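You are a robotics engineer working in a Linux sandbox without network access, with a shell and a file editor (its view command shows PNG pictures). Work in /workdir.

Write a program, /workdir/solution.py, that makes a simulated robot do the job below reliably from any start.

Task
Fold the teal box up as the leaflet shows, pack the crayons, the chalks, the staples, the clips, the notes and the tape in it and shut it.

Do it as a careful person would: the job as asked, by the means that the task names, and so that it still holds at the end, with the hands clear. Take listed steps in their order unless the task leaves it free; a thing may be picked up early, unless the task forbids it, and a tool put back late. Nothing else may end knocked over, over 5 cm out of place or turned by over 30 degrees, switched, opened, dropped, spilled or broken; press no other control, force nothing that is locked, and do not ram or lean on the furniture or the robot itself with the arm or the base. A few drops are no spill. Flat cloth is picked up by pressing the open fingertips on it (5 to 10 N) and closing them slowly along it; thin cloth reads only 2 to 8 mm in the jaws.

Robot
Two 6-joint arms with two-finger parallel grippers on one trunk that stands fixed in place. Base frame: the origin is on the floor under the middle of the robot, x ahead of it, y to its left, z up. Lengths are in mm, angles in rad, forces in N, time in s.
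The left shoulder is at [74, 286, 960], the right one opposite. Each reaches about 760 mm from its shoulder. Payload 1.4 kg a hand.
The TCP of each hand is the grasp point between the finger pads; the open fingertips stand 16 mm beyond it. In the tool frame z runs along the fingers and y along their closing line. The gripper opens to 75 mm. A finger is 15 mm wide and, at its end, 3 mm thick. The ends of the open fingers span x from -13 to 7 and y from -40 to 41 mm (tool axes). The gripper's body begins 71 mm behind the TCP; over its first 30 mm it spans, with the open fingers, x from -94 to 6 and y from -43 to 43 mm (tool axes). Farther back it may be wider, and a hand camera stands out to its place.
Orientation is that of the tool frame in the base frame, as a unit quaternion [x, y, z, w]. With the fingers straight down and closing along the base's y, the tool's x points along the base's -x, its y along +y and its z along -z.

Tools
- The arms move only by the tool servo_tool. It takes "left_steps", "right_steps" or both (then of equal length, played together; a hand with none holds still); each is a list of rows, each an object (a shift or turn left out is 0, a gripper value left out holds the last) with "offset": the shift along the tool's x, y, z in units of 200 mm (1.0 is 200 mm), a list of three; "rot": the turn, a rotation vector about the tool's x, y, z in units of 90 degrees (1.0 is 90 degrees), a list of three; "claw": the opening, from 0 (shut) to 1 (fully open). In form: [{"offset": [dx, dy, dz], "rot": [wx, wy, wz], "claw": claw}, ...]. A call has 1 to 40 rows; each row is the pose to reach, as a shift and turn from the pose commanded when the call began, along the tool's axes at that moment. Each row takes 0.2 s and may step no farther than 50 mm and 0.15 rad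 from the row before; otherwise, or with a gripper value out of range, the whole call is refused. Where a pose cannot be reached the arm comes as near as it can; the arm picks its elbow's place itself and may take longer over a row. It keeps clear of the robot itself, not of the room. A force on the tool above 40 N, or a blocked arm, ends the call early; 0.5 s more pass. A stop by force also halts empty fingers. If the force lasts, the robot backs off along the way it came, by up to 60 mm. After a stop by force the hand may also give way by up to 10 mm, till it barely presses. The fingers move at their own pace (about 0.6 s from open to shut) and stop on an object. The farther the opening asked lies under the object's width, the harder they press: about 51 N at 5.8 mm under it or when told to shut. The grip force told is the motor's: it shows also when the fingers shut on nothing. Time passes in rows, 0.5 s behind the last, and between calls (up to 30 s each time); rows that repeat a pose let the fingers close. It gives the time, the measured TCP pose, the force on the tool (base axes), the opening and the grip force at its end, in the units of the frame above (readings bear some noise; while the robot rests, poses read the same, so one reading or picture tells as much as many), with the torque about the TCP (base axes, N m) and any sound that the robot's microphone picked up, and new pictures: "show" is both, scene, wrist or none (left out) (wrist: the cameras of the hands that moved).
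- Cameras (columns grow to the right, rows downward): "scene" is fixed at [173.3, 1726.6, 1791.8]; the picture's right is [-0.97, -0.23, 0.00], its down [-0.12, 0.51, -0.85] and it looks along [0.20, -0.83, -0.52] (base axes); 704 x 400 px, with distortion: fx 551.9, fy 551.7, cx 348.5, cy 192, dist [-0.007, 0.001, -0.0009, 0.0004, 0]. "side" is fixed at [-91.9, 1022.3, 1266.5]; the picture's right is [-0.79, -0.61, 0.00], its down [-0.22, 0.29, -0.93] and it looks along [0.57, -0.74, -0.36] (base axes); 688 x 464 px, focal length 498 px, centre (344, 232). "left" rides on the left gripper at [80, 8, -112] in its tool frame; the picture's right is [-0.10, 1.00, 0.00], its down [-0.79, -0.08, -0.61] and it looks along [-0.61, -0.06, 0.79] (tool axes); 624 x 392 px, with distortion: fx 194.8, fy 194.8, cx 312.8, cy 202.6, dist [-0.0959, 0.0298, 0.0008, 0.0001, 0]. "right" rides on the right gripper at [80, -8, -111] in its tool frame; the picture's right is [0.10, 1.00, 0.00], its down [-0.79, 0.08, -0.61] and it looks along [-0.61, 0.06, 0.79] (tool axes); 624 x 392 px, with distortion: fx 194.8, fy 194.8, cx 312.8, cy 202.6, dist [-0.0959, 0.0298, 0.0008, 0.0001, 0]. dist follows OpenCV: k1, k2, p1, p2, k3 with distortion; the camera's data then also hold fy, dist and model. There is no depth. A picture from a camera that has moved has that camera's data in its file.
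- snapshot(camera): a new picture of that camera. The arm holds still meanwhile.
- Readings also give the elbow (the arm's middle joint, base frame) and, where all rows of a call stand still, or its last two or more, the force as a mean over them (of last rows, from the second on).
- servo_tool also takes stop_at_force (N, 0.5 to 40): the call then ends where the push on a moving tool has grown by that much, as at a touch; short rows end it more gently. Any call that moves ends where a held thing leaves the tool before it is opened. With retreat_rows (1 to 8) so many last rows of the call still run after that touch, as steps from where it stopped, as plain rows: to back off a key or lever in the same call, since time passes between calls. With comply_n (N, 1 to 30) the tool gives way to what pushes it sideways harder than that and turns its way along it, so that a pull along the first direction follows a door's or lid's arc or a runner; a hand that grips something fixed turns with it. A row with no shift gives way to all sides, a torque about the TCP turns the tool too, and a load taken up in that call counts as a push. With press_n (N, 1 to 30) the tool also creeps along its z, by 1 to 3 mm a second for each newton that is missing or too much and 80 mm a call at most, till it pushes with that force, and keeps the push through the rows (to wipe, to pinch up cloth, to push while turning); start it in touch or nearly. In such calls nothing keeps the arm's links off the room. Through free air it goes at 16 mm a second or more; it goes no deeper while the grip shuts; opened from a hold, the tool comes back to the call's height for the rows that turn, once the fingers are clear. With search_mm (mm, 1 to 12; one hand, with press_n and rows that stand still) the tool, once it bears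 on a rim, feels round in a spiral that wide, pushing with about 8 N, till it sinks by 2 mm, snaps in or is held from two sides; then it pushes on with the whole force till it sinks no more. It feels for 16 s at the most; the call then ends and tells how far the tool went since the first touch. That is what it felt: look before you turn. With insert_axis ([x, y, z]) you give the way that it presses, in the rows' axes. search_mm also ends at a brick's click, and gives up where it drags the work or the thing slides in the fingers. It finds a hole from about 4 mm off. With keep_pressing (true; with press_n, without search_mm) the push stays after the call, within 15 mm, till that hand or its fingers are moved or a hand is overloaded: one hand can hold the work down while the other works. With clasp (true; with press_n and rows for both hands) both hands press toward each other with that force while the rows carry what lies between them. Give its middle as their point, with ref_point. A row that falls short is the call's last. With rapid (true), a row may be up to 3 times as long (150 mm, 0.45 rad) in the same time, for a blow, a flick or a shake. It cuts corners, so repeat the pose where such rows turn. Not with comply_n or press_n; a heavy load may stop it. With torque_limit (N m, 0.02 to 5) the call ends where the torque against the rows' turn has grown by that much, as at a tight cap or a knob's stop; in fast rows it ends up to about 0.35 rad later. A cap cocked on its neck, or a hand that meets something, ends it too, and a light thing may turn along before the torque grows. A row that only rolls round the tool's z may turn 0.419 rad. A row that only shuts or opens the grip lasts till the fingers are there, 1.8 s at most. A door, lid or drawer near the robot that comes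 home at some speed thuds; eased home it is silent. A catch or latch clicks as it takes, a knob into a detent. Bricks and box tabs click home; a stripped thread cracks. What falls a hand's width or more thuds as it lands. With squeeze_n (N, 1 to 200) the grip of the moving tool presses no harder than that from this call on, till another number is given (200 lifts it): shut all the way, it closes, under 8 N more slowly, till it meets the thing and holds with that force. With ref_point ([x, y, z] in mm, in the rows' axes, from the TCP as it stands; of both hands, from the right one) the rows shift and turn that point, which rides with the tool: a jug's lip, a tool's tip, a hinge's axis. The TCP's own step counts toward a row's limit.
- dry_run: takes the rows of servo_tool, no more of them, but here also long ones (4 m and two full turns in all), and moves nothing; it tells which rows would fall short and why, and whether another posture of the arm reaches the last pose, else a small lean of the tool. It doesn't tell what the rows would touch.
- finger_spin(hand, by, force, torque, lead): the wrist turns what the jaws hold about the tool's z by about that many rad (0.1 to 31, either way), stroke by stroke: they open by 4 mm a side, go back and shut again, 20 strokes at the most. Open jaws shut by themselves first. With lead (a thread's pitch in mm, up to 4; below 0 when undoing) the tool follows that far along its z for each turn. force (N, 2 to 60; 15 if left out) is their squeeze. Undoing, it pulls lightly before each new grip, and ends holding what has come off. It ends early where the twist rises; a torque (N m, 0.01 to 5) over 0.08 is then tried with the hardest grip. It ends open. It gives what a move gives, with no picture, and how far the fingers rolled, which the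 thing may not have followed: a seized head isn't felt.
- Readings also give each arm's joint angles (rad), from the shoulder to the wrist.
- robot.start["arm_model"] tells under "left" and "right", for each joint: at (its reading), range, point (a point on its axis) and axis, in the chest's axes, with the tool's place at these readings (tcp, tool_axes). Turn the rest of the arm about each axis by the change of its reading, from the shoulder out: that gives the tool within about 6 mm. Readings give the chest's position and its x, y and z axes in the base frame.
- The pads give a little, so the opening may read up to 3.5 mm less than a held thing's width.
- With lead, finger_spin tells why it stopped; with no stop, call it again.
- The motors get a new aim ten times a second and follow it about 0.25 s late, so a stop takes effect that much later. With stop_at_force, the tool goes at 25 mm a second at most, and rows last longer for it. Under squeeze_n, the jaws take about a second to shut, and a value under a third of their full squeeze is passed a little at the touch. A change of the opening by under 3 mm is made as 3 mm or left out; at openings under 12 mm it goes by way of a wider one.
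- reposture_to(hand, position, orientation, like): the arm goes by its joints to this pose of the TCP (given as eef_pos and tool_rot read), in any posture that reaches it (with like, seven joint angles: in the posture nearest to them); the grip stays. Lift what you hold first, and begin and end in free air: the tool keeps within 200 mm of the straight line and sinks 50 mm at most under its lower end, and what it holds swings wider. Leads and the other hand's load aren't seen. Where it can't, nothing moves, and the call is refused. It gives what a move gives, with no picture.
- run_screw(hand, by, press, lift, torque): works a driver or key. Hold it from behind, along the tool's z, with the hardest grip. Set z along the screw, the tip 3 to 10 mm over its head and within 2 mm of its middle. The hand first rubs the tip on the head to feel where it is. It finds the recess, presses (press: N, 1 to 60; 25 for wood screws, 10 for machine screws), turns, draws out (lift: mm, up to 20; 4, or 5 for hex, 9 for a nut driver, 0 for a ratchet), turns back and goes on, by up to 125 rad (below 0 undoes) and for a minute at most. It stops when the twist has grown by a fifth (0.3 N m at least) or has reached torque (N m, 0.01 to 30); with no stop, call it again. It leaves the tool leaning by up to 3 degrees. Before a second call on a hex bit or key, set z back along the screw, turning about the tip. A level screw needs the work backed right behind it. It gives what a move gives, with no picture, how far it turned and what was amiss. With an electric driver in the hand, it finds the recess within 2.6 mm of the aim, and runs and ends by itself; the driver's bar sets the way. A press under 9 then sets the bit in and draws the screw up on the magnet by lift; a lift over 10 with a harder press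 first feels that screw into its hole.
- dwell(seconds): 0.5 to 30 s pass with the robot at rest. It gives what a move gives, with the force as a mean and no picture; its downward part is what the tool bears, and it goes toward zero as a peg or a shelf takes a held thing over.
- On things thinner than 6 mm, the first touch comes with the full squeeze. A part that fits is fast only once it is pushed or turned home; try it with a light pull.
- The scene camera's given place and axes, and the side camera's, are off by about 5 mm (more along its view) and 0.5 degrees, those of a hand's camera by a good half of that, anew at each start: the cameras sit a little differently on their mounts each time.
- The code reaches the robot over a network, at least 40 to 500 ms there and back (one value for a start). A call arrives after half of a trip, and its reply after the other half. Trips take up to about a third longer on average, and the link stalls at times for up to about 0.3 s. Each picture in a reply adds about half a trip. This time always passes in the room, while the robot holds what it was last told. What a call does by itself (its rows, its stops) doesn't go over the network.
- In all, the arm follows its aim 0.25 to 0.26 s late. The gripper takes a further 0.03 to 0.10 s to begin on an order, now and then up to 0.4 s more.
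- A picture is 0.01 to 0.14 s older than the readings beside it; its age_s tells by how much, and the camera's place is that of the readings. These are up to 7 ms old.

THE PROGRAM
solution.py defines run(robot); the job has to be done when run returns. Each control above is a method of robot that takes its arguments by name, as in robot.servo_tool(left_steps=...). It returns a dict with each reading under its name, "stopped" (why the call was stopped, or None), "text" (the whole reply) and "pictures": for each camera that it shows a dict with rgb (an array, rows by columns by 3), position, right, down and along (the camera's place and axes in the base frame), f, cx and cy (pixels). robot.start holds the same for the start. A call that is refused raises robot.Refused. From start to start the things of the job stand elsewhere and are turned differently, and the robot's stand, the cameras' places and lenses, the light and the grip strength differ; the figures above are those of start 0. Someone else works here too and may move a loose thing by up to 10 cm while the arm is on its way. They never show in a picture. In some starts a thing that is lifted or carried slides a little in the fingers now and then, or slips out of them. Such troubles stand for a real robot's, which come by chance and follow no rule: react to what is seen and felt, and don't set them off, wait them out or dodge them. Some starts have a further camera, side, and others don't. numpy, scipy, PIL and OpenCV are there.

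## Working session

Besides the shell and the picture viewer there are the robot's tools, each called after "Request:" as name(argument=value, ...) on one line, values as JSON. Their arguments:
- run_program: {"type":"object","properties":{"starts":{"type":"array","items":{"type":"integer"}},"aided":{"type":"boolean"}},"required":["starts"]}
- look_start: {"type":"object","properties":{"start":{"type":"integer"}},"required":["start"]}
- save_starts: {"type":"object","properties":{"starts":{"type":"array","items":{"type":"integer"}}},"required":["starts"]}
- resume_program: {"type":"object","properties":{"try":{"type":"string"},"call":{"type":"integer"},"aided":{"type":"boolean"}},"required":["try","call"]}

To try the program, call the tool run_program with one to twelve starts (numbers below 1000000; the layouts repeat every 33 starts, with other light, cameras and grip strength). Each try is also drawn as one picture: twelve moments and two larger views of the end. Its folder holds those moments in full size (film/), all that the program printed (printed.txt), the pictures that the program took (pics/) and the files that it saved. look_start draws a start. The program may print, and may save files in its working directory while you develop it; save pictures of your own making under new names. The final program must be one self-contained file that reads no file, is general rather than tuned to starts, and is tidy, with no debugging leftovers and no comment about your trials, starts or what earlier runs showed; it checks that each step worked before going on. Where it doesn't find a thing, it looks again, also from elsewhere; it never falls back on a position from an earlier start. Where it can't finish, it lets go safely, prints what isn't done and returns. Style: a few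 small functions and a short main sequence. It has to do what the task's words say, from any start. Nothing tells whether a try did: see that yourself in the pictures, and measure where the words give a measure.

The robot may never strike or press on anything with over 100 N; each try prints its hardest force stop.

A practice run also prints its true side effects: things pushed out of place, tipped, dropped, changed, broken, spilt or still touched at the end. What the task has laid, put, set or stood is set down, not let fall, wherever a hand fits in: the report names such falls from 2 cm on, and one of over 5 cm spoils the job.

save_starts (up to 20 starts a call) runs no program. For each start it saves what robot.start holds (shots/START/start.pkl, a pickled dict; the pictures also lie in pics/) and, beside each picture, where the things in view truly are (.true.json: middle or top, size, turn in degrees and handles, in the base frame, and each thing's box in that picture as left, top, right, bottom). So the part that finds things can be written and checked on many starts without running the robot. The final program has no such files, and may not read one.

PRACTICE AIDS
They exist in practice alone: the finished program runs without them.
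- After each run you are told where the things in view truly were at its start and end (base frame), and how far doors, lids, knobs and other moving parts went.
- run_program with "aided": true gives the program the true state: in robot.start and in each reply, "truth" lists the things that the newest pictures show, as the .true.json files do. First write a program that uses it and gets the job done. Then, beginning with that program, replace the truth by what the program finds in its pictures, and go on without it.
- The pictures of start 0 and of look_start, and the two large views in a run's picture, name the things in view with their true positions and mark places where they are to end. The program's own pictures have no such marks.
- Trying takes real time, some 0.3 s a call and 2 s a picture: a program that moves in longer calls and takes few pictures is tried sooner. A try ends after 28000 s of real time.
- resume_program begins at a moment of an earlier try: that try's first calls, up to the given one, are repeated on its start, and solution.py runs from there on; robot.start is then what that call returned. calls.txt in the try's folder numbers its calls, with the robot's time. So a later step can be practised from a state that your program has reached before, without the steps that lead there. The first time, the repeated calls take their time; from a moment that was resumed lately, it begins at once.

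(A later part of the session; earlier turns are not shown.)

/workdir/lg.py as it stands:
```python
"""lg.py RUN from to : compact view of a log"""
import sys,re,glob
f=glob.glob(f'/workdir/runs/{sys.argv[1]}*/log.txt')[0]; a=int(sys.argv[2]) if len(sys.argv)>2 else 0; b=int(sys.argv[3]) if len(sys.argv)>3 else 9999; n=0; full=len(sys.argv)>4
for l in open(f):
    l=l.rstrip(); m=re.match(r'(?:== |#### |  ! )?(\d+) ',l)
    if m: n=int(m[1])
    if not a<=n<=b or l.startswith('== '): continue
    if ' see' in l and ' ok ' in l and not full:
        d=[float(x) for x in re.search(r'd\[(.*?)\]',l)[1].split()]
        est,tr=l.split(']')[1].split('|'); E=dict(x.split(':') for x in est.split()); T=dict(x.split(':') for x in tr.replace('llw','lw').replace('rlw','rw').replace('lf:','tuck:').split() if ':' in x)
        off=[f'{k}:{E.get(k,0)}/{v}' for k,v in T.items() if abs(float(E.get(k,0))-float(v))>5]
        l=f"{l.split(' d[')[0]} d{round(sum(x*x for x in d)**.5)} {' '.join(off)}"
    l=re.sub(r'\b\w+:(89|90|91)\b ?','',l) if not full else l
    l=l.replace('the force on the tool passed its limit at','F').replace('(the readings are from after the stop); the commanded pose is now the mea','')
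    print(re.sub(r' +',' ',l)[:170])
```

Request:
run_program(starts=[0,1,2,3,5,8], aided=true)

```text
start 0: the program ran to its end; ended at 1032 s after 440 calls; force stops 0; side effects: none; picture: runs/087_start0/film.png
truly, at the start (base frame, mm): teal box middle [463.0, 122.0, 741.0], turned -69.0 degrees; crayons middle [338.0, -229.0, 761.0], turned 61.0 degrees; teal box inside top [465.0, 122.0, 743.0], turned -69.0 degrees; chalks middle [392.0, -133.0, 761.0], turned 61.0 degrees; staples middle [415.0, -272.0, 760.0], turned 61.0 degrees; clips middle [469.0, -176.0, 761.0], turned 61.0 degrees; notes middle [491.0, -315.0, 761.0], turned 61.0 degrees; tape middle [546.0, -219.0, 761.0], turned 61.0 degrees; teal box inner wall middle [325.0, 69.0, 741.0], turned to 0.0 degrees (shut 90.0, open 0.0); teal box wall top middle [349.0, 78.0, 741.0], turned to -0.0 degrees (shut 90.0, open 0.0); teal box front wall middle [373.0, 87.0, 741.0], turned to -0.0 degrees (shut 90.0, open 0.0); teal box right front ear middle [417.0, -34.0, 741.0], turned to -0.0 degrees (shut 90.0, open 0.0); teal box left front ear middle [325.0, 206.0, 741.0], turned to -0.0 degrees (shut 90.0, open 0.0); teal box right side middle [510.0, 1.0, 741.0], turned to 0.0 degrees (shut 90.0, open 0.0); teal box left side middle [417.0, 242.0, 741.0], turned to 0.0 degrees (shut 90.0, open 0.0); order board middle [442.0, -224.0, 746.0], turned 61.0 degrees
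truly, at the end (base frame, mm): teal box middle [404.0, 245.0, 741.0], turned 168.0 degrees; crayons middle [338.0, -229.0, 761.0], turned 61.0 degrees; teal box inside top [404.0, 244.0, 743.0], turned 168.0 degrees; chalks middle [392.0, -133.0, 761.0], turned 61.0 degrees; staples middle [415.0, -272.0, 760.0], turned 61.0 degrees; clips middle [469.0, -176.0, 761.0], turned 61.0 degrees; notes middle [491.0, -315.0, 761.0], turned 61.0 degrees; tape middle [546.0, -219.0, 761.0], turned 61.0 degrees; teal box right front ear middle [342.0, 336.0, 766.0], turned to 80.8 degrees (shut 90.0, open 0.0); teal box right side middle [299.0, 268.0, 764.0], turned to 86.7 degrees (shut 90.0, open 0.0); teal box inner wall middle [429.0, 359.0, 781.0], turned to 22.7 degrees (shut 90.0, open 0.0); teal box wall top middle [429.0, 361.0, 756.0], turned to 60.3 degrees (shut 90.0, open 0.0); teal box front wall middle [424.0, 339.0, 747.0], turned to 14.3 degrees (shut 90.0, open 0.0); teal box right back ear middle [264.0, 183.0, 763.0], turned to -40.8 degrees (shut 90.0, open 0.0); order board middle [442.0, -224.0, 746.0], turned 61.0 degrees; teal box left front ear middle [499.0, 304.0, 766.0], turned to 77.6 degrees (shut 90.0, open 0.0)
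truly, parts that move: teal box inner wall turns from 90 (shut) to 0 (open) degrees: 0 at the start, 0 to 54.7 on the way, 22.7 at the end; teal box wall top turns from 90 (shut) to 0 (open) degrees: -0 at the start, -0 to 116.6 on the way, 60.3 at the end; teal box front wall turns from 90 (shut) to 0 (open) degrees: -0 at the start, -0.3 to 91.5 on the way, 14.3 at the end; teal box right front ear turns from 90 (shut) to 0 (open) degrees: -0 at the start, -72.7 to 154.9 on the way, 80.8 at the end; teal box left front ear turns from 90 (shut) to 0 (open) degrees: -0 at the start, -78.8 to 148.1 on the way, 77.6 at the end; teal box right side turns from 90 (shut) to 0 (open) degrees: 0 at the start, 0 to 160.6 on the way, 86.7 at the end; teal box left side turns from 90 (shut) to 0 (open) degrees: 0 at the start, 0 to 162.7 on the way, 86.1 at the end; teal box back wall turns from 90 (shut) to 0 (open) degrees: -0 at the start, -1 to 0.3 on the way, 0 at the end
get_beari:46 fold_side:204 fold_fron:286 1536s stops 2 BAD 1
#### 437 recover

start 1: the program ran to its end; ended at 981 s after 431 calls; force stops 3, the hardest at 40 N; side effects: none; picture: runs/087_start1/film.png
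truly, at the start (base frame, mm): teal box middle [431.0, 255.0, 741.0], turned -61.0 degrees; crayons middle [422.0, -102.0, 761.0], turned 99.0 degrees; teal box inside top [432.0, 256.0, 743.0], turned -61.0 degrees; chalks middle [406.0, 7.0, 761.0], turned 99.0 degrees; staples middle [509.0, -88.0, 760.0], turned 99.0 degrees; clips middle [493.0, 20.0, 761.0], turned 99.0 degrees; notes middle [596.0, -75.0, 761.0], turned 99.0 degrees; tape middle [580.0, 34.0, 761.0], turned 99.0 degrees; yellow t-shirt middle [402.0, -696.0, 766.0], its own corners (two of the hem, then the upper outer ends) [[420.0, -704.0, 741.0], [386.0, -645.0, 741.0], [364.0, -609.0, 745.0], [468.0, -769.0, 741.0]], the middle of its top edge [402.0, -581.0, 741.0], 24% lying open; teal box inner wall middle [302.0, 183.0, 741.0], turned to 0.0 degrees (shut 90.0, open 0.0); teal box wall top middle [324.0, 195.0, 741.0], turned to -0.0 degrees (shut 90.0, open 0.0); teal box front wall middle [347.0, 208.0, 741.0], turned to -0.0 degrees (shut 90.0, open 0.0); teal box right front ear middle [408.0, 94.0, 741.0], turned to -0.0 degrees (shut 90.0, open 0.0); teal box left front ear middle [281.0, 319.0, 741.0], turned to -0.0 degrees (shut 90.0, open 0.0); teal box right side middle [494.0, 143.0, 741.0], turned to 0.0 degrees (shut 90.0, open 0.0); teal box left side middle [367.0, 368.0, 741.0], turned to 0.0 degrees (shut 90.0, open 0.0)
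truly, at the end (base frame, mm): teal box middle [393.0, 290.0, 742.0], turned 45.0 degrees; crayons middle [422.0, -102.0, 761.0], turned 99.0 degrees; teal box inside top [392.0, 291.0, 743.0], turned 45.0 degrees; chalks middle [406.0, 7.0, 761.0], turned 99.0 degrees; staples middle [509.0, -88.0, 760.0], turned 99.0 degrees; clips middle [493.0, 20.0, 761.0], turned 99.0 degrees; notes middle [596.0, -75.0, 761.0], turned 99.0 degrees; tape middle [580.0, 34.0, 761.0], turned 99.0 degrees; teal box lid middle [260.0, 423.0, 742.0], turned to 0.1 degrees (shut 90.0, open 0.0); teal box back wall middle [325.0, 358.0, 742.0], turned to -0.1 degrees (shut 90.0, open 0.0); teal box left back ear middle [241.0, 266.0, 762.0], turned to -37.2 degrees (shut 90.0, open 0.0); teal box left lid wing middle [174.0, 341.0, 742.0], turned to 0.1 degrees (shut 90.0, open 0.0); teal box lid flap middle [199.0, 485.0, 742.0], turned to 0.3 degrees (shut 90.0, open 0.0); teal box right back ear middle [420.0, 441.0, 763.0], turned to -44.7 degrees (shut 90.0, open 0.0); teal box right lid wing middle [343.0, 509.0, 742.0], turned to 0.4 degrees (shut 90.0, open 0.0); teal box left side middle [316.0, 213.0, 764.0], turned to 83.2 degrees (shut 90.0, open 0.0)
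truly, parts that move: teal box inner wall turns from 90 (shut) to 0 (open) degrees: 0 at the start, 0 to 1.2 on the way, 1.2 at the end; teal box wall top turns from 90 (shut) to 0 (open) degrees: -0 at the start, -0.1 to 1.3 on the way, 1.3 at the end; teal box front wall turns from 90 (shut) to 0 (open) degrees: -0 at the start, -0 to 55.2 on the way, 22 at the end; teal box right front ear turns from 90 (shut) to 0 (open) degrees: -0 at the start, -78.6 to 142.2 on the way, 74.7 at the end; teal box left front ear turns from 90 (shut) to 0 (open) degrees: -0 at the start, -78.3 to 146.9 on the way, 77.2 at the end; teal box right side turns from 90 (shut) to 0 (open) degrees: 0 at the start, 0 to 162.4 on the way, 86 at the end; teal box left side turns from 90 (shut) to 0 (open) degrees: 0 at the start, 0 to 162.3 on the way, 83.2 at the end; teal box back wall turns from 90 (shut) to 0 (open) degrees: -0 at the start, -1 to 0.1 on the way, -0.1 at the end
get_beari:46 fold_side:243 fold_fron:321 1268s stops 2 BAD 0
#### 421 recover

start 2: the program ran to its end; ended at 1023 s after 471 calls; force stops 0; side effects: none; picture: runs/087_start2/film.png
truly, at the start (base frame, mm): teal box middle [356.0, 116.0, 741.0], turned -103.0 degrees; crayons middle [449.0, -141.0, 761.0], turned 9.0 degrees; teal box inside top [357.0, 115.0, 743.0], turned -103.0 degrees; chalks middle [558.0, -123.0, 761.0], turned 9.0 degrees; staples middle [464.0, -228.0, 760.0], turned 9.0 degrees; clips middle [572.0, -210.0, 761.0], turned 9.0 degrees; notes middle [478.0, -315.0, 761.0], turned 10.0 degrees; tape middle [587.0, -297.0, 761.0], turned 10.0 degrees; teal box right front ear middle [230.0, 12.0, 741.0], turned to -0.0 degrees (shut 90.0, open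 0.0); teal box right side middle [326.0, -10.0, 741.0], turned to 0.0 degrees (shut 90.0, open 0.0); teal box front wall middle [261.0, 137.0, 741.0], turned to -0.0 degrees (shut 90.0, open 0.0); teal box wall top middle [236.0, 143.0, 741.0], turned to -0.0 degrees (shut 90.0, open 0.0); teal box inner wall middle [211.0, 149.0, 741.0], turned to -0.0 degrees (shut 90.0, open 0.0); teal box right back ear middle [420.0, -32.0, 741.0], turned to 0.0 degrees (shut 90.0, open 0.0); teal box back wall middle [450.0, 94.0, 741.0], turned to -0.0 degrees (shut 90.0, open 0.0); teal box left front ear middle [288.0, 264.0, 741.0], turned to -0.0 degrees (shut 90.0, open 0.0)
truly, at the end (base frame, mm): teal box middle [370.0, 295.0, 742.0], turned 15.0 degrees; crayons middle [449.0, -141.0, 761.0], turned 9.0 degrees; teal box inside top [370.0, 297.0, 743.0], turned 15.0 degrees; chalks middle [558.0, -123.0, 761.0], turned 9.0 degrees; staples middle [464.0, -228.0, 760.0], turned 9.0 degrees; clips middle [572.0, -210.0, 761.0], turned 9.0 degrees; notes middle [478.0, -315.0, 761.0], turned 10.0 degrees; tape middle [587.0, -297.0, 761.0], turned 10.0 degrees; teal box left back ear middle [272.0, 347.0, 764.0], turned to 77.2 degrees (shut 90.0, open 0.0); teal box back wall middle [345.0, 388.0, 742.0], turned to -0.0 degrees (shut 90.0, open 0.0); teal box left side middle [268.0, 267.0, 764.0], turned to 90.4 degrees (shut 90.0, open 0.0); teal box left lid wing middle [206.0, 448.0, 742.0], turned to 0.2 degrees (shut 90.0, open 0.0); teal box lid middle [321.0, 477.0, 742.0], turned to 0.0 degrees (shut 90.0, open 0.0); teal box wall top middle [389.0, 226.0, 787.0], turned to 86.3 degrees (shut 90.0, open 0.0); teal box right back ear middle [466.0, 414.0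, 764.0], turned to -41.4 degrees (shut 90.0, open 0.0); teal box lid flap middle [298.0, 561.0, 742.0], turned to 0.0 degrees (shut 90.0, open 0.0)
truly, parts that move: teal box right front ear turns from 90 (shut) to 0 (open) degrees: -0 at the start, -73.6 to 156.8 on the way, 89.6 at the end; teal box right side turns from 90 (shut) to 0 (open) degrees: 0 at the start, 0 to 160.8 on the way, 90.6 at the end; teal box front wall turns from 90 (shut) to 0 (open) degrees: -0 at the start, -0 to 91.5 on the way, 89.4 at the end; teal box wall top turns from 90 (shut) to 0 (open) degrees: -0 at the start, -0.1 to 98.4 on the way, 86.3 at the end; teal box inner wall turns from 90 (shut) to 0 (open) degrees: -0 at the start, -0 to 107.4 on the way, 92.7 at the end; teal box right back ear turns from 90 (shut) to 0 (open) degrees: 0 at the start, -74.1 to 0.2 on the way, -41.4 at the end; teal box back wall turns from 90 (shut) to 0 (open) degrees: -0 at the start, -1.1 to 0.5 on the way, -0 at the end; teal box left front ear turns from 90 (shut) to 0 (open) degrees: -0 at the start, -33 to 144.4 on the way, 89.6 at the end
get_beari:46 fold_side:203 fold_fron:286 lock_wall:322 1479s stops 0 BAD 0
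#### 463 recover

start 3: the program ran to its end; ended at 1369 s after 515 calls; force stops 2, the hardest at 46 N; side effects: none; picture: runs/087_start3/film.png
truly, at the start (base frame, mm): teal box middle [465.0, 228.0, 741.0], turned -100.0 degrees; crayons middle [652.0, -267.0, 761.0], turned -166.0 degrees; teal box inside top [467.0, 228.0, 743.0], turned -100.0 degrees; chalks middle [546.0, -294.0, 761.0], turned -166.0 degrees; staples middle [631.0, -182.0, 760.0], turned -166.0 degrees; clips middle [524.0, -209.0, 761.0], turned -166.0 degrees; notes middle [609.0, -96.0, 761.0], turned -166.0 degrees; tape middle [502.0, -124.0, 761.0], turned -166.0 degrees; teal box right front ear middle [344.0, 119.0, 741.0], turned to -0.0 degrees (shut 90.0, open 0.0); teal box inner wall middle [320.0, 255.0, 741.0], turned to -0.0 degrees (shut 90.0, open 0.0); teal box wall top middle [345.0, 251.0, 741.0], turned to -0.0 degrees (shut 90.0, open 0.0); teal box right side middle [442.0, 101.0, 741.0], turned to 0.0 degrees (shut 90.0, open 0.0); teal box front wall middle [370.0, 246.0, 741.0], turned to -0.0 degrees (shut 90.0, open 0.0); teal box right back ear middle [537.0, 84.0, 741.0], turned to 0.0 degrees (shut 90.0, open 0.0); teal box left front ear middle [391.0, 373.0, 741.0], turned to -0.0 degrees (shut 90.0, open 0.0); teal box back wall middle [561.0, 211.0, 741.0], turned to -0.0 degrees (shut 90.0, open 0.0)
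truly, at the end (base frame, mm): teal box middle [380.0, 187.0, 742.0], turned 176.0 degrees; crayons middle [653.0, -267.0, 761.0], turned -166.0 degrees; teal box inside top [380.0, 185.0, 743.0], turned 176.0 degrees; chalks middle [546.0, -294.0, 761.0], turned -166.0 degrees; staples middle [631.0, -182.0, 760.0], turned -166.0 degrees; clips middle [524.0, -209.0, 761.0], turned -166.0 degrees; notes middle [609.0, -96.0, 761.0], turned -166.0 degrees; tape middle [502.0, -124.0, 761.0], turned -166.0 degrees; teal box inner wall middle [388.0, 293.0, 806.0], turned to -0.1 degrees (shut 90.0, open 0.0); teal box right front ear middle [304.0, 267.0, 768.0], turned to 81.9 degrees (shut 90.0, open 0.0); teal box wall top middle [387.0, 288.0, 781.0], turned to 26.0 degrees (shut 90.0, open 0.0); teal box front wall middle [386.0, 274.0, 760.0], turned to 53.6 degrees (shut 90.0, open 0.0); teal box right side middle [271.0, 194.0, 764.0], turned to 81.8 degrees (shut 90.0, open 0.0); teal box left front ear middle [469.0, 257.0, 769.0], turned to 79.4 degrees (shut 90.0, open 0.0); teal box right back ear middle [257.0, 100.0, 763.0], turned to -16.4 degrees (shut 90.0, open 0.0); teal box left side middle [491.0, 179.0, 764.0], turned to 78.9 degrees (shut 90.0, open 0.0)
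truly, parts that move: teal box right front ear turns from 90 (shut) to 0 (open) degrees: -0 at the start, -34.5 to 152.7 on the way, 81.9 at the end; teal box inner wall turns from 90 (shut) to 0 (open) degrees: -0 at the start, -5.3 to 14.2 on the way, -0.1 at the end; teal box wall top turns from 90 (shut) to 0 (open) degrees: -0 at the start, -0 to 73.5 on the way, 26 at the end; teal box right side turns from 90 (shut) to 0 (open) degrees: 0 at the start, 0 to 149.5 on the way, 81.8 at the end; teal box front wall turns from 90 (shut) to 0 (open) degrees: -0 at the start, -0 to 95 on the way, 53.6 at the end; teal box right back ear turns from 90 (shut) to 0 (open) degrees: 0 at the start, -35.1 to 0.3 on the way, -16.4 at the end; teal box left front ear turns from 90 (shut) to 0 (open) degrees: -0 at the start, -36.7 to 143.9 on the way, 79.4 at the end; teal box back wall turns from 90 (shut) to 0 (open) degrees: -0 at the start, -1.1 to 1.8 on the way, 1.8 at the end
get_beari:46 fold_side:194 fold_fron:276 1962s stops 4 BAD 19
#### 512 recover

start 5: the program ran to its end; ended at 1345 s after 599 calls; force stops 1, the hardest at 40 N; side effects: none; picture: runs/087_start5/film.png
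truly, at the start (base frame, mm): teal box middle [465.0, 220.0, 741.0], turned -82.0 degrees; crayons middle [524.0, -234.0, 761.0], turned 150.0 degrees; teal box inside top [467.0, 220.0, 743.0], turned -82.0 degrees; chalks middle [429.0, -179.0, 761.0], turned 150.0 degrees; staples middle [569.0, -158.0, 760.0], turned 150.0 degrees; clips middle [474.0, -103.0, 761.0], turned 150.0 degrees; notes middle [613.0, -83.0, 761.0], turned 150.0 degrees; tape middle [518.0, -27.0, 761.0], turned 150.0 degrees; teal box right front ear middle [385.0, 78.0, 741.0], turned to -0.0 degrees (shut 90.0, open 0.0); teal box inner wall middle [318.0, 199.0, 741.0], turned to -0.0 degrees (shut 90.0, open 0.0); teal box wall top middle [344.0, 203.0, 741.0], turned to -0.0 degrees (shut 90.0, open 0.0); teal box front wall middle [369.0, 206.0, 741.0], turned to -0.0 degrees (shut 90.0, open 0.0); teal box right side middle [483.0, 92.0, 741.0], turned to 0.0 degrees (shut 90.0, open 0.0); teal box left front ear middle [349.0, 334.0, 741.0], turned to -0.0 degrees (shut 90.0, open 0.0); teal box right back ear middle [578.0, 106.0, 741.0], turned to 0.0 degrees (shut 90.0, open 0.0); teal box left side middle [447.0, 348.0, 741.0], turned to 0.0 degrees (shut 90.0, open 0.0)
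truly, at the end (base frame, mm): teal box middle [406.0, 238.0, 741.0], turned 153.0 degrees; crayons middle [524.0, -235.0, 761.0], turned 150.0 degrees; teal box inside top [406.0, 236.0, 743.0], turned 153.0 degrees; chalks middle [429.0, -179.0, 761.0], turned 150.0 degrees; staples middle [569.0, -159.0, 760.0], turned 150.0 degrees; clips middle [474.0, -103.0, 761.0], turned 150.0 degrees; notes middle [613.0, -83.0, 761.0], turned 150.0 degrees; tape middle [518.0, -27.0, 761.0], turned 150.0 degrees; teal box right front ear middle [365.0, 340.0, 769.0], turned to 86.2 degrees (shut 90.0, open 0.0); teal box right side middle [307.0, 288.0, 764.0], turned to 78.6 degrees (shut 90.0, open 0.0); teal box inner wall middle [451.0, 327.0, 804.0], turned to 1.3 degrees (shut 90.0, open 0.0); teal box wall top middle [453.0, 330.0, 779.0], turned to 47.4 degrees (shut 90.0, open 0.0); teal box right back ear middle [260.0, 205.0, 762.0], turned to -12.3 degrees (shut 90.0, open 0.0); teal box front wall middle [446.0, 317.0, 759.0], turned to 48.7 degrees (shut 90.0, open 0.0); teal box left front ear middle [510.0, 267.0, 766.0], turned to 86.2 degrees (shut 90.0, open 0.0); teal box back wall middle [363.0, 151.0, 742.0], turned to 0.1 degrees (shut 90.0, open 0.0)
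truly, parts that move: teal box right front ear turns from 90 (shut) to 0 (open) degrees: -0 at the start, -28 to 147.4 on the way, 86.2 at the end; teal box inner wall turns from 90 (shut) to 0 (open) degrees: -0 at the start, -5.1 to 11.8 on the way, 1.3 at the end; teal box wall top turns from 90 (shut) to 0 (open) degrees: -0 at the start, -0.1 to 65.4 on the way, 47.4 at the end; teal box front wall turns from 90 (shut) to 0 (open) degrees: -0 at the start, -0 to 102.6 on the way, 48.7 at the end; teal box right side turns from 90 (shut) to 0 (open) degrees: 0 at the start, -0.1 to 148.1 on the way, 78.6 at the end; teal box left front ear turns from 90 (shut) to 0 (open) degrees: -0 at the start, -22 to 144.3 on the way, 86.2 at the end; teal box right back ear turns from 90 (shut) to 0 (open) degrees: 0 at the start, -28.6 to 1.2 on the way, -12.3 at the end; teal box left side turns from 90 (shut) to 0 (open) degrees: 0 at the start, 0 to 144.6 on the way, 85.8 at the end
get_beari:46 fold_side:367 fold_fron:454 1973s stops 5 BAD 0
#### 594 recover

start 8: the program ran to its end; ended at 3346 s after 1208 calls; force stops 1, the hardest at 40 N; side effects: none; picture: runs/087_start8/film.png
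truly, at the start (base frame, mm): teal box middle [283.0, 97.0, 741.0], turned -91.0 degrees; crayons middle [351.0, -266.0, 761.0], turned 90.0 degrees; teal box inside top [284.0, 97.0, 743.0], turned -91.0 degrees; chalks middle [351.0, -156.0, 761.0], turned 90.0 degrees; staples middle [439.0, -266.0, 760.0], turned 90.0 degrees; clips middle [439.0, -156.0, 761.0], turned 90.0 degrees; notes middle [527.0, -265.0, 761.0], turned 90.0 degrees; tape middle [527.0, -155.0, 761.0], turned 90.0 degrees; teal box right side middle [281.0, -32.0, 741.0], turned to 0.0 degrees (shut 90.0, open 0.0); teal box front wall middle [186.0, 99.0, 741.0], turned to -0.0 degrees (shut 90.0, open 0.0); teal box right front ear middle [182.0, -30.0, 741.0], turned to -0.0 degrees (shut 90.0, open 0.0); order board middle [439.0, -211.0, 746.0], turned 90.0 degrees; teal box back wall middle [379.0, 96.0, 741.0], turned to -0.0 degrees (shut 90.0, open 0.0); teal box right back ear middle [377.0, -33.0, 741.0], turned to 0.0 degrees (shut 90.0, open 0.0); teal box wall top middle [160.0, 99.0, 741.0], turned to -0.0 degrees (shut 90.0, open 0.0); teal box inner wall middle [135.0, 99.0, 741.0], turned to -0.0 degrees (shut 90.0, open 0.0)
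truly, at the end (base frame, mm): teal box middle [328.0, 44.0, 741.0], turned 1.0 degrees; crayons middle [266.0, 40.0, 752.0], turned 92.0 degrees; teal box inside top [328.0, 46.0, 743.0], turned 1.0 degrees; chalks middle [324.0, 44.0, 752.0], turned 91.0 degrees; staples middle [269.0, 44.0, 769.0], turned 91.0 degrees; clips middle [326.0, 48.0, 770.0], turned 91.0 degrees; notes middle [386.0, 47.0, 752.0], turned -178.0 degrees; tape middle [386.0, 47.0, 770.0], turned -173.0 degrees; teal box lid middle [326.0, 126.0, 843.0], turned to 54.9 degrees (shut 90.0, open 0.0); teal box lid flap middle [327.0, 103.0, 927.0], turned to -4.5 degrees (shut 90.0, open 0.0); teal box left lid wing middle [229.0, 108.0, 841.0], turned to 102.9 degrees (shut 90.0, open 0.0); teal box back wall middle [326.0, 132.0, 759.0], turned to 51.6 degrees (shut 90.0, open 0.0); teal box right lid wing middle [425.0, 112.0, 841.0], turned to 102.9 degrees (shut 90.0, open 0.0); order board middle [439.0, -211.0, 746.0], turned 90.0 degrees; teal box left back ear middle [246.0, 114.0, 763.0], turned to 88.2 degrees (shut 90.0, open 0.0); teal box right back ear middle [407.0, 117.0, 763.0], turned to 88.2 degrees (shut 90.0, open 0.0)
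truly, parts that move: teal box right side turns from 90 (shut) to 0 (open) degrees: 0 at the start, 0 to 152 on the way, 91.7 at the end; teal box front wall turns from 90 (shut) to 0 (open) degrees: -0 at the start, -0 to 93 on the way, 89.4 at the end; teal box right front ear turns from 90 (shut) to 0 (open) degrees: -0 at the start, -40.7 to 142.1 on the way, 89.6 at the end; teal box back wall turns from 90 (shut) to 0 (open) degrees: -0 at the start, -1.3 to 90.7 on the way, 51.6 at the end; teal box right back ear turns from 90 (shut) to 0 (open) degrees: 0 at the start, -41.1 to 153 on the way, 88.2 at the end; teal box wall top turns from 90 (shut) to 0 (open) degrees: -0 at the start, -0.1 to 98.2 on the way, 88.2 at the end; teal box inner wall turns from 90 (shut) to 0 (open) degrees: -0 at the start, -0 to 106.7 on the way, 90.9 at the end; teal box lid turns from 90 (shut) to 0 (open) degrees: -0 at the start, -2.1 to 91.5 on the way, 54.9 at the end
get_beari:46 fold_side:192 fold_fron:281 lock_wall:346 fold_back:881 pack_all:1026 4486s stops 2 BAD 23
#### 1205 recover
```

```bash
cd /workdir; python3 lg.py 087_start0 280 440 | cut -c1-150 | head -120
```

```text
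283 seel ok 0.95/0.01 d1 
 evidence 32 by 55
286 seel ok 0.92/0.02 d1 
 evidence 36 by 77
#### 286 lock_wall
#### 286 roll_flap
 left choose 7
289 seel ok 0.90/0.01 d5 
 right choose hold [ 0. 55.1 3.1] [-0.2 -0.6 -0.8] hands 54 walls 12 room 0.62
295 roll l [ 28.3 -78.6 67.7] F [-1.1 -8.3 1.3] o 54.5 wt:34 iw:12 fw:92 rfe:111 lfe:99 ls:82 box 412,270,742 168 t0
297 roll l [ 27.8 -65.2 51.3] F [-1.1 -4.8 5.6] o 54.8 wt:65 iw:23 rfe:103 rs:86 lfe:100 box 412,270,741 168 t0
299 roll l [ 29.6 -62.9 31.5] F [-0.4 -0.7 5.8] o 55.1 wt:97 iw:22 box 412,270,741 168 t0
 ! 300 ['stopped in row 6 (left hand): the held thing left the tool; the commanded pose is now the measured one']
#### 300 recover
310 seer ok 0.77/0.01 d14 iw:44/27 wt:29/54 fw:58/51 lfe:76/87
 evidence 60 by 1
313 seer ok 0.75/0.02 d3 iw:16/27 wt:61/54
 evidence 52 by 6
316 seer ok 0.79/0.01 d2 iw:45/27 wt:40/54 fw:45/51
 evidence 44 by 9
319 seer ok 0.76/0.02 d3 iw:45/27 wt:40/54 fw:45/51
 evidence 44 by 20
322 seer ok 0.78/0.01 d3 iw:46/27 wt:41/54 fw:45/51 lfe:78/87
 evidence 44 by 18
325 seer BAD 0.83/0.02 d[0. 0. 0.] fw:45 wt:41 iw:46 rs:93 rfe:86 rbe:-39 ls:86 lfe:78 lbe:-44 | rbe:-41 iw:27 rfe:87 wt:54 fw:51 lfe:87 box 405,255,7
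#### 325 roll_flap
 left choose 7
329 seel ok 0.93/0.01 d12 iw:45/27 wt:41/54 lfe:78/87
332 seel ok 0.92/0.01 d2 iw:44/27 wt:40/54 lfe:78/87
 right choose hold [54.9 55. 3.1] [ 0.2 -0.5 -0.8] hands 44 walls 12 room 0.41
338 roll l [ 16.4 -123.2 62.7] F [ 0.6 -0.6 1.1] o 55.1 iw:27 wt:54 fw:51 rbe:-41 rfe:87 lfe:87 box 405,255,741 169 t0
340 roll l [ 34.4 -59.9 40.8] F [-2. -2.8 1.2] o 55.4 iw:27 wt:54 fw:75 rbe:-41 box 405,255,741 169 t0
342 roll l [ 39.5 -68.3 24.7] F [ 0. -2.2 1.6] o 55.4 rfe:88 fw:65 iw:27 wt:53 rbe:-41 lfe:88 box 405,255,741 169 t0
344 roll l [ 45.1 -71.5 11.3] F [ 1. -3.6 8.8] o 31.6 fw:77 wt:37 iw:23 rbe:-41 box 404,255,741 169 t0
346 roll l [ 44.1 -85.7 10.7] F [ 3.3 -2. 10.8] o 25.5 rfe:87 fw:62 wt:33 iw:38 rbe:-41 lfe:88 box 404,255,741 169 t0
352 seel ok 0.86/0.02 d4 iw:44/27 wt:71/48
 evidence 52 by 31
355 seel ok 0.89/0.03 d4 iw:45/27 wt:70/48 lfe:78/87
 evidence 52 by 96
#### 355 roll_flap
 left choose 7
358 seel ok 0.86/0.01 d5 iw:45/27 wt:70/48 lfe:78/87
 right choose hold [ 0. 55.1 3.1] [-0.2 -0.6 -0.8] hands 54 walls 12 room 0.52
363 roll l [ 21.1 -97.5 84.5] F [2.3 0.4 0.1] o 54.5 iw:27 wt:48 fw:51 rfe:86 rbe:-41 box 405,256,741 168 t0
365 roll l [ 15.4 -107.9 48.3] F [-1.2 0.6 0.7] o 54.5 iw:27 wt:52 fw:45 rfe:85 lfe:87 rbe:-41 box 405,256,741 168 t0
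367 roll l [ 26.3 -69.3 34.9] F [-0.3 -2.4 1.6] o 54.8 iw:27 wt:52 fw:61 rfe:87 rs:88 lfe:88 box 405,256,741 168 t0
369 roll l [ 38.1 -73.8 11.8] F [ 0.1 -3.8 8.3] o 30.7 rfe:88 fw:76 wt:39 iw:21 rs:88 box 405,256,741 168 t0
371 roll l [ 37.4 -88. 14.5] F [ 2.3 -2.8 12.4] o 20.3 rfe:86 fw:64 wt:30 iw:31 rs:85 lfe:88 box 405,256,741 168 t0
377 seel ok 0.84/0.01 d5 iw:48/27 /43 fw:39/51
 evidence 36 by 46
380 seel ok 0.87/0.01 d5 lfe:80/87 iw:15/27 wt:60/43 fw:45/51
 evidence 44 by 14
383 seel ok 0.86/0.01 d8 iw:13/27 wt:57/43 lfe:80/87
 evidence 44 by 79
#### 383 roll_flap
 left choose 8
386 seel ok 0.88/0.01 d4 iw:12/27 wt:56/43 lfe:80/87
 right choose hold [ 0. 55.1 3.1] [-0.2 -0.6 -0.8] hands 54 walls 12 room 0.51
392 roll l [ 15.4 -128.2 67. ] F [-0.5 -0.7 0.3] o 55.1 iw:27 wt:43 fw:51 rfe:83 rbe:-41 rs:85 box 407,258,741 168 t0
394 roll l [ 28.5 -67.5 47.8] F [-0.3 -3.3 4.9] o 55.4 iw:32 rfe:83 wt:81 fw:46 rs:86 lfe:86 rbe:-41 box 407,258,741 168 t0
396 roll l [ 28.6 -80.6 31.9] F [-0.8 -3. 5.4] o 55.4 iw:34 rfe:81 fw:24 wt:86 rs:86 lfe:82 rbe:-41 box 407,258,741 168 t0
398 roll l [ 28.5 -91.7 14.5] F [-0.3 -7.4 6.4] o 30.7 iw:38 fw:4 wt:117 rs:88 rbe:-41 box 406,258,741 169 t0
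400 roll l [ 26.2 -114.3 34.6] F [ 8.9 -3.2 20.6] o 3.2 iw:29 wt:76 rfe:81 rbe:-41 lfe:78 rs:88 box 406,257,741 169 t0
406 seel ok 0.93/0.01 d7 iw:45/27 fw:19/25 wt:51/60
 evidence 20 by 14
409 seel ok 0.84/0.01 d5 iw:43/27 wt:49/60
 evidence 20 by 53
#### 409 roll_flap
 left choose 8
412 seel ok 0.94/0.01 d2 iw:42/27 wt:49/60
 right choose hold [54.9 55. 3.1] [ 0.2 -0.5 -0.8] hands 44 walls 12 room 0.36
417 roll l [ 21.5 -137.9 86.9] F [ 2.2 1.7 -0. ] o 55.4 iw:27 rbe:-41 wt:60 rs:88 fw:25 rfe:81 box 406,258,741 168 t0
419 roll l [ 21.7 -75.6 52. ] F [-1.9 -3.9 1. ] o 55.7 iw:28 wt:73 fw:45 rfe:84 rbe:-41 rs:87 lfe:83 box 406,258,741 168 t0
421 roll l [ 22.1 -84.4 33.6] F [-1.1 -4.7 1.5] o 55.7 iw:28 fw:28 wt:73 rfe:81 rbe:-41 rs:87 lfe:78 box 406,258,741 168 t0
423 roll l [ 22.2 -97.2 16.1] F [-1.6 -7.2 4.5] o 31.3 iw:28 fw:4 wt:99 rfe:81 rbe:-41 rs:87 lfe:78 box 405,255,741 168 t0
 ! 424 ['stopped in row 4 (left hand): the held thing left the tool; the commanded pose is now the measured one']
#### 424 recover
434 seer ok 0.89/0.01 d7 iw:44/23 wt:39/60
 evidence 20 by 14
437 seer ok 0.90/0.00 d0 iw:44/23 wt:39/60
 evidence 20 by 26
Given up, as the front flap would not go over the ears. Not done: locking the front wall; folding the back and the flaps of the lid; packing; shutting
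#### 437 recover
```

```bash
cd /workdir; grep -h "^  ! " runs/087_start*/log.txt | cut -c1-140 | sed 's/the commanded pose.*//' ; for s in 3 5; do echo == $s; python3 lg.py 087_start$s 2 600 | grep -v -E "evidence| see. ok .* d[0-9] ?$|choose way" | awk '/lock_wall/{f=1} f{print; if(++n>22) exit}' | cut -c1-140; done
```

```text
  ! 300 ['stopped in row 6 (left hand): the held thing left the tool; 
  ! 424 ['stopped in row 4 (left hand): the held thing left the tool; 
  ! 99 ['stopped in row 11 (left hand): the force on the tool passed its limit at 40 N (the readings are from after the stop); the commanded
  ! 174 ['stopped in row 3 (left hand): the force on the tool passed its limit at 40 N (the readings are from after the stop); the commanded
  ! 293 ['right hand out of reach, approached as far as the arm can: row 4 (row 4: the arm would meet the other arm; short by 24.0 mm and 0.
  ! 310 ['left hand out of reach, approached as far as the arm can: row 13 (row 13: the arm would meet the other arm; short by 4.0 mm and 0.
  ! 316 ["left hand out of reach, approached as far as the arm can: row 7 (row 7: the arm would meet the robot's body; short by 12.0 mm and 
  ! 339 ['right hand out of reach, approached as far as the arm can: row 15 (row 15: the arm would meet the other arm; short by 16.0 mm and 
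  ! 341 ['left hand out of reach, approached as far as the arm can: row 1 (row 1: the arm would meet the other arm; short by 19.0 mm and 0.0
  ! 343 ['right hand out of reach, approached as far as the arm can: row 1 (row 1: the arm would meet the other arm; short by 37.0 mm and 0.
  ! 358 ['right hand out of reach, approached as far as the arm can: row 15 (row 15: the arm would meet the other arm; short by 16.0 mm and 
  ! 360 ['left hand out of reach, approached as far as the arm can: row 1 (row 1: the arm would meet the other arm; short by 20.0 mm and 0.0
  ! 362 ['right hand out of reach, approached as far as the arm can: row 1 (row 1: the arm would meet the other arm; short by 36.0 mm and 0.
  ! 364 ['right hand out of reach, approached as far as the arm can: row 19 (row 19: joint 4 at its end (1 is at the shoulder); short by 23.
  ! 375 ['right hand out of reach, approached as far as the arm can: row 20 (row 20: the arm would meet the other arm; short by 11.0 mm and 
  ! 379 ['right hand out of reach, approached as far as the arm can: row 3 (row 3: the arm would meet the other arm; short by 38.0 mm and 0.
  ! 381 ["right hand out of reach, approached as far as the arm can: row 8 (row 8: the arm can't take that pose from this posture; short by 
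  ! 392 ["right hand out of reach, approached as far as the arm can: row 2 (row 2: the arm can't take that pose from this posture; short by 
  ! 396 ["right hand out of reach, approached as far as the arm can: row 1 (row 1: the arm can't take that pose from this posture; short by 
  ! 398 ["right hand out of reach, approached as far as the arm can: row 2 (row 2: the arm can't take that pose from this posture; short by 
  ! 409 ["right hand out of reach, approached as far as the arm can: row 2 (row 2: the arm can't take that pose from this posture; short by 
  ! 413 ["right hand out of reach, approached as far as the arm can: row 1 (row 1: the arm can't take that pose from this posture; short by 
  ! 415 ["right hand out of reach, approached as far as the arm can: row 2 (row 2: the arm can't take that pose from this posture; short by 
  ! 308 ['heard: click, click']
  ! 368 ['right hand out of reach, approached as far as the arm can: row 25 (row 25: the arm would meet the other arm; short by 29.0 mm and 
  ! 390 ['right hand out of reach, approached as far as the arm can: row 23 (row 23: the arm would meet the other arm; short by 5.0 mm and 0
  ! 394 ['right hand out of reach, approached as far as the arm can: row 3 (row 3: the arm would meet the other arm; short by 9.0 mm and 0.0
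  ! 408 ['right hand out of reach, approached as far as the arm can: row 25 (row 25: the arm would meet the other arm; short by 27.0 mm and 
  ! 426 ['right hand out of reach, approached as far as the arm can: row 25 (row 25: the arm would meet the other arm; short by 26.0 mm and 
  ! 430 ['right hand out of reach, approached as far as the arm can: row 3 (row 3: the arm would meet the other arm; short by 4.0 mm and 0.0
  ! 444 ['right hand out of reach, approached as far as the arm can: row 25 (row 25: the arm would meet the other arm; short by 28.0 mm and 
  ! 292 ['stopped in row 3 (left hand): the force on the tool passed its limit at 46 N (the readings are from after the stop); the commanded
  ! 321 ['stopped in row 4 (left hand): the held thing left the tool; 
  ! 389 ['stopped in row 4 (left hand): the held thing left the tool; 
  ! 437 ['stopped in row 14 (left hand): the force on the tool passed its limit at 43 N (the readings are from after the stop); the commande
  ! 189 ['stopped in row 6 (left hand): the held thing left the tool; 
  ! 208 ['stopped in row 12 (left hand): the held thing left the tool; 
  ! 226 ['stopped in row 3 (left hand): the force on the tool passed its limit at 40 N (the readings are from after the stop); the commanded
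  ! 471 ['stopped in row 16 (right hand): the arm was blocked (hand on something outside); 
  ! 551 ['stopped in row 6 (left hand): the held thing left the tool; 
  ! 130 ['stopped in row 7 (left hand): the force on the tool passed its limit at 40 N (the readings are from after the stop); the commanded
  ! 301 ['right hand out of reach, approached as far as the arm can: row 9 (row 9: the arm would meet the other arm; short by 21.0 mm and 0.
  ! 329 ['heard: click, click']
  ! 364 ['the left forearm leant on something, up to 5 N']
  ! 920 ['heard: thud', 'stopped in row 6 (right hand): the held thing left the tool; 
== 3
#### 276 lock_wall
#### 276 roll_flap
 left choose 7
 right choose hold [-55.1 55. 3. ] [-0.3 -0.6 -0.8] hands 68 walls 12 room 0.58
285 roll l [ 33.7 -67.5 69.1] F [-0.8 -6.6 2.5] o 54.7 iw:12 wt:18 fw:94 lbe:-18 ls:78 rfe:134 lfe:114 box 402,259,741 172 t0
287 roll l [ 32. -55.7 54. ] F [-1.6 -3.9 9.6] o 54.7 wt:58 iw:12 fw:95 lbe:-18 rfe:132 ls:78 lfe:119 box 402,259,741 172 t0
289 roll l [ 32.1 -56.8 53.7] F [ 3.1 -2.7 23. ] o 55.1 wt:62 iw:14 fw:95 lbe:-18 rfe:126 ls:80 lfe:121 box 402,258,741 172 t0
291 roll l [ 35.9 -43.2 46.7] F [ 8.1 -0.9 37.5] o 30.2 wt:67 iw:14 fw:94 lbe:-18 rfe:124 ls:82 rs:82 box 402,258,741 172 t0
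 ! 292 ['stopped in row 3 (left hand): F 46 N ']
#### 292 recover
302 seel ok 0.93/0.02 d55 wt:21/38 fw:66/53 lfe:75/83
305 seel ok 0.86/0.05 d9 wt:0/38 fw:76/53
#### 305 roll_flap
 left choose 15
308 seel ok 0.88/0.07 d3 wt:0/38 fw:73/53
 right choose hold [-55.1 55. 3.1] [-0.2 -0.3 -0.9] hands 48 walls 12 room 0.38
314 roll l [ 31.4 -57.5 72.9] F [-1.6 -2. 0.3] o 54.7 iw:1 wt:42 lbe:-18 fw:70 rfe:86 ls:84 rs:84 box 395,209,741 175 t0
316 roll l [ 31.8 -76.7 46.6] F [-0.9 -4.8 6.5] o 54.7 iw:1 wt:44 fw:49 rfe:82 lbe:-18 ls:84 rs:84 box 395,208,741 175 t0
318 roll l [ 33.7 -76.6 25.7] F [-0.5 -1.5 2.7] o 54.7 fw:53 wt:39 rfe:83 iw:2 lbe:-18 ls:82 rs:84 box 395,208,741 175 t0
320 roll l [ 36.8 -83. 16.5] F [-0.1 -5.1 10.9] o 30.2 fw:62 wt:41 rfe:84 iw:1 lbe:-18 ls:82 rs:83 box 395,208,741 175 t0
 ! 321 ['stopped in row 4 (left hand): the held thing left the tool; the commanded pose is now the measured one']
#### 321 recover
334 seer ok 0.88/0.01 d1 wt:-4/33
== 5
#### 454 lock_wall
#### 454 roll_flap
 left arrange 114 -> [417. 255. 150.] [7. 0.]
457 seel ok 0.79/0.01 d7 rbe:-18/-12
464 seel ok 0.87/0.02 d4 rbe:-18/-12
 left choose 7
 right choose hold [-0. 54.9 3. ] [-0. -0.6 -0.8] hands 50 walls 12 room 0.75
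 ! 471 ['stopped in row 16 (right hand): the arm was blocked (hand on something outside); the commanded pose is now the measured one']
#### 471 recover
481 seer ok 0.94/0.01 d2 rbe:-18/-12
#### 484 roll_flap
 left choose 7
 right choose hold [-0. 54.9 3. ] [-0. -0.7 -0.8] hands 50 walls 12 room 0.71
494 roll l [ 30.1 -67.8 67.2] F [-1.3 -8. 1.1] o 54.5 iw:12 wt:17 fw:100 rfe:147 lbe:-12 rbe:-12 box 414,250,742 152 t0
496 roll l [ 29.2 -55.7 51.3] F [-1.5 -4.5 7.2] o 54.7 wt:52 iw:12 fw:102 rfe:146 rs:72 lbe:-12 box 414,250,741 152 t0
498 roll l [ 29.8 -56.9 51. ] F [ 0.6 -2.6 18.9] o 55.0 wt:55 iw:12 fw:103 rfe:144 rs:71 lbe:-12 box 414,250,741 152 t0
500 roll l [ 33.6 -42.4 43.3] F [ 4.8 -0.2 31.8] o 30.4 wt:57 iw:12 fw:102 rfe:146 rs:73 lbe:-12 rbe:-12 box 414,250,741 152 t0
502 roll l [ 28.4 -40.6 45.4] F [ 7.4 6.2 29.9] o 0.0 iw:6 wt:65 fw:100 rfe:147 rs:75 lbe:-12 rbe:-12 box 414,250,741 152 t0
508 seel ok 0.83/0.02 d11 iw:13/1 wt:41/52 lfe:76/86 rfe:74/86
511 seel ok 0.78/0.01 d6 rfe:75/86 iw:12/1 wt:41/52
#### 511 roll_flap
 left choose 7
514 seel ok 0.88/0.01 d8 iw:12/1 wt:42/52 rfe:76/86 lfe:77/86
```

```bash
cd /workdir; for s in 2 8; do echo == $s; python3 lg.py 087_start$s 2 600 full | grep -v -E "evidence|choose way" | awk '/lock_wall/{f=1} f{print; if(++n>16) exit}' | cut -c1-170; done; echo == 1;  python3 lg.py 087_start1 300 440 | grep -v -E "evidence| see. ok .* d[0-9] ?$|choose way" | head -40 | cut -c1-150
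```

```text
== 2
#### 286 lock_wall
#### 286 roll_flap
 left choose 8
289 seel ok 0.93/0.02 d[ 1.8 -3. 4.3] fw:33 rs:90 rfe:83 rbe:-40 ls:79 lfe:73 lbe:-17 | fw:34 rfe:86 lfe:75 rs:90 ls:78 box 420,261,742 166 t0
 right choose hold [-55. 55.1 3.1] [-0.3 -0.6 -0.8] hands 67 walls 12 room 0.67
295 roll l [ 34.5 -70.2 68.2] F [-0.1 -8.2 2.1] o 54.6 iw:12 wt:26 fw:92 lbe:-16 rfe:110 ls:78 lfe:95 box 412,253,741 173 t0
297 roll l [ 33.3 -59.8 51.6] F [-0.3 -3.9 7.9] o 55.0 wt:64 iw:18 fw:91 rfe:105 lbe:-16 ls:84 lfe:100 box 412,253,741 173 t0
299 roll l [ 34.3 -57.7 32.7] F [-0.2 -0.9 8.2] o 55.1 wt:98 fw:91 iw:22 rfe:93 lbe:-16 ls:90 lfe:93 box 412,253,741 173 t0
301 roll l [ 45.4 -49.5 5.6] F [-0.8 -1. 5.8] o 28.9 iw:57 fw:90 wt:98 rfe:91 lbe:-16 ls:90 rs:91 box 412,254,741 172 t0
303 roll l [ 37.8 -63.8 6.1] F [1.8 0.3 3. ] o 8.6 fw:90 iw:107 wt:73 rfe:90 lbe:-16 ls:90 rs:91 box 415,256,741 170 t0
 ! 308 ['heard: click, click']
310 rocked l [ 25.6 -64.9 4.6] F [-4.5 -1.9 15.9] o 8.8 fw:90 iw:100 wt:80 rfe:90 lfe:90 rs:91 ls:90 box 402,259,741 166 t0
 left choose 0
314 seel ok 0.94/0.02 d[-16.7 4.3 -0.5] fw:90 wt:90 iw:90 rs:90 rfe:90 rbe:-40 ls:90 lfe:90 lbe:-17 | wt:80 iw:99 fw:89 lfe:90 rfe:90 ls:90 rs:91 box 406,259,741 166 t0
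317 seel ok 0.96/0.01 d[ 0.2 -0.9 0.2] fw:90 wt:90 iw:90 rs:90 rfe:90 rbe:-40 ls:90 lfe:90 lbe:-17 | wt:80 iw:99 fw:89 rfe:90 lfe:90 rs:91 ls:90 box 406,259,741 166 t0
321 top l [ 2. -65.8 48.3] F [-0.1 0.3 17.6] o 0.0 wt:86 iw:93 fw:89 rfe:90 lfe:90 rs:91 ls:90 box 406,259,741 166 t0
#### 322 fold_back
== 8
#### 281 lock_wall
#### 281 roll_flap
 left choose 24
285 seel ok 0.90/0.01 d[-6.3 -4. 3.1] fw:36 rs:79 rfe:73 rbe:-24 ls:83 lfe:77 lbe:-48 | fw:35 lfe:77 rfe:76 ls:82 rs:80 box 481,100,742 -107 t0
 right choose hold [55.1 55. 3.1] [-0.5 0. -0.9] hands 24 walls 12 room 0.72
291 roll l [-24. -69.3 77. ] F [-1.4 -5.5 1.8] o 55.0 iw:13 wt:22 rs:79 fw:93 rbe:-21 lfe:117 rfe:104 box 488,100,741 -109 t0
293 roll l [-23. -55.1 55.8] F [ 0.8 -3. 6.5] o 55.2 wt:65 iw:13 fw:92 rs:83 rbe:-21 lfe:107 rfe:107 box 488,100,741 -110 t0
295 roll l [-22.4 -62.5 32.6] F [0.2 0.7 6.4] o 55.6 wt:98 fw:90 iw:28 lfe:90 rs:90 rbe:-21 rfe:90 box 488,100,741 -110 t0
297 roll l [-22. -56. 7.7] F [0.3 2.1 7.1] o 29.8 iw:58 fw:90 wt:97 lfe:90 rs:90 rbe:-21 rfe:90 box 488,101,741 -109 t0
299 roll l [-20.3 -63.6 9.1] F [0.5 5. 0.1] o 8.8 fw:90 iw:107 wt:74 lfe:90 rs:90 rbe:-21 rfe:90 box 487,101,741 -109 t0
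 ! 301 ['right hand out of reach, approached as far as the arm can: row 9 (row 9: the arm would meet the other arm; short by 21.0 mm and 0.0 rad)']
#### 301 recover
311 seer ok 0.94/0.02 d[ 6.3 7.3 -0.9] fw:89 wt:70 iw:45 rs:88 rfe:73 rbe:-21 ls:86 lfe:80 lbe:-48 | rs:90 rbe:-21 rfe:90 wt:78 iw:101 fw:90 box 487,101,741 -109 t0
314 seer ok 0.83/0.02 d[ 2.6 -4. 2.7] fw:88 wt:70 iw:45 rs:87 rfe:75 rbe:-21 ls:87 lfe:81 lbe:-48 | wt:78 fw:90 iw:101 lfe:90 rfe:90 ls:90 rs:90 box 487,101,741 -109 t0
#### 314 roll_flap
 left choose 21
318 seel ok 0.88/0.01 d[-5.1 -6. -1.2] fw:88 wt:71 iw:45 rs:88 rfe:79 rbe:-24 ls:90 lfe:81 lbe:-48 | wt:78 iw:101 fw:90 lfe:90 ls:90 rfe:90 rs:90 box 487,101,741 -109 t0
== 1
300 seel ok 0.92/0.02 d8 /85
#### 303 raise_wall front wall
 left choose -0
 ! 310 ['left hand out of reach, approached as far as the arm can: row 13 (row 13: the arm would meet the other arm; short by 4.0 mm and 0.07 rad)']
#### 310 recover
 ! 316 ["left hand out of reach, approached as far as the arm can: row 7 (row 7: the arm would meet the robot's body; short by 12.0 mm and 0.052 rad)"
#### 316 recover
#### 321 fold_front
#### 321 fold_ear left front ear
#### 321 fold_ear right front ear
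#### 321 raise_wall front wall
#### 321 lock_wall
#### 321 roll_flap
 left arrange 784 -> [398. 290. 45.] [69. 0.]
324 seel ok 0.89/0.01 d24 
 left choose 70
 right choose hold [-55. 29.9 3. ] [ 0.6 0.2 -0.8] hands -66 walls 6 room 0.43
 ! 339 ['right hand out of reach, approached as far as the arm can: row 15 (row 15: the arm would meet the other arm; short by 16.0 mm and 0.035 rad)'
#### 339 recover
 ! 341 ['left hand out of reach, approached as far as the arm can: row 1 (row 1: the arm would meet the other arm; short by 19.0 mm and 0.0 rad)']
 ! 343 ['right hand out of reach, approached as far as the arm can: row 1 (row 1: the arm would meet the other arm; short by 37.0 mm and 0.017 rad)']
349 seer ok 0.87/0.01 d10 
#### 352 roll_flap
 left choose 68
356 seel ok 0.91/0.01 d11 
 right choose hold [-55. 29.9 3. ] [ 0.6 0.2 -0.8] hands -66 walls 6 room 0.44
 ! 358 ['right hand out of reach, approached as far as the arm can: row 15 (row 15: the arm would meet the other arm; short by 16.0 mm and 0.035 rad)'
#### 358 recover
 ! 360 ['left hand out of reach, approached as far as the arm can: row 1 (row 1: the arm would meet the other arm; short by 20.0 mm and 0.0 rad)']
 ! 362 ['right hand out of reach, approached as far as the arm can: row 1 (row 1: the arm would meet the other arm; short by 36.0 mm and 0.017 rad)']
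 ! 364 ['right hand out of reach, approached as far as the arm can: row 19 (row 19: joint 4 at its end (1 is at the shoulder); short by 23.0 mm and 0.
#### 370 roll_flap
 left choose 70
 right choose hold [-55. 54.9 3. ] [ 0.5 0.5 -0.7] hands -74 walls 8 room 0.28
 ! 375 ['right hand out of reach, approached as far as the arm can: row 20 (row 20: the arm would meet the other arm; short by 11.0 mm and 0.017 rad)'
#### 375 recover
 ! 379 ['right hand out of reach, approached as far as the arm can: row 3 (row 3: the arm would meet the other arm; short by 38.0 mm and 0.052 rad)']
 ! 381 ["right hand out of reach, approached as far as the arm can: row 8 (row 8: the arm can't take that pose from this posture; short by 12.0 mm and
#### 387 roll_flap
 left choose 71
```

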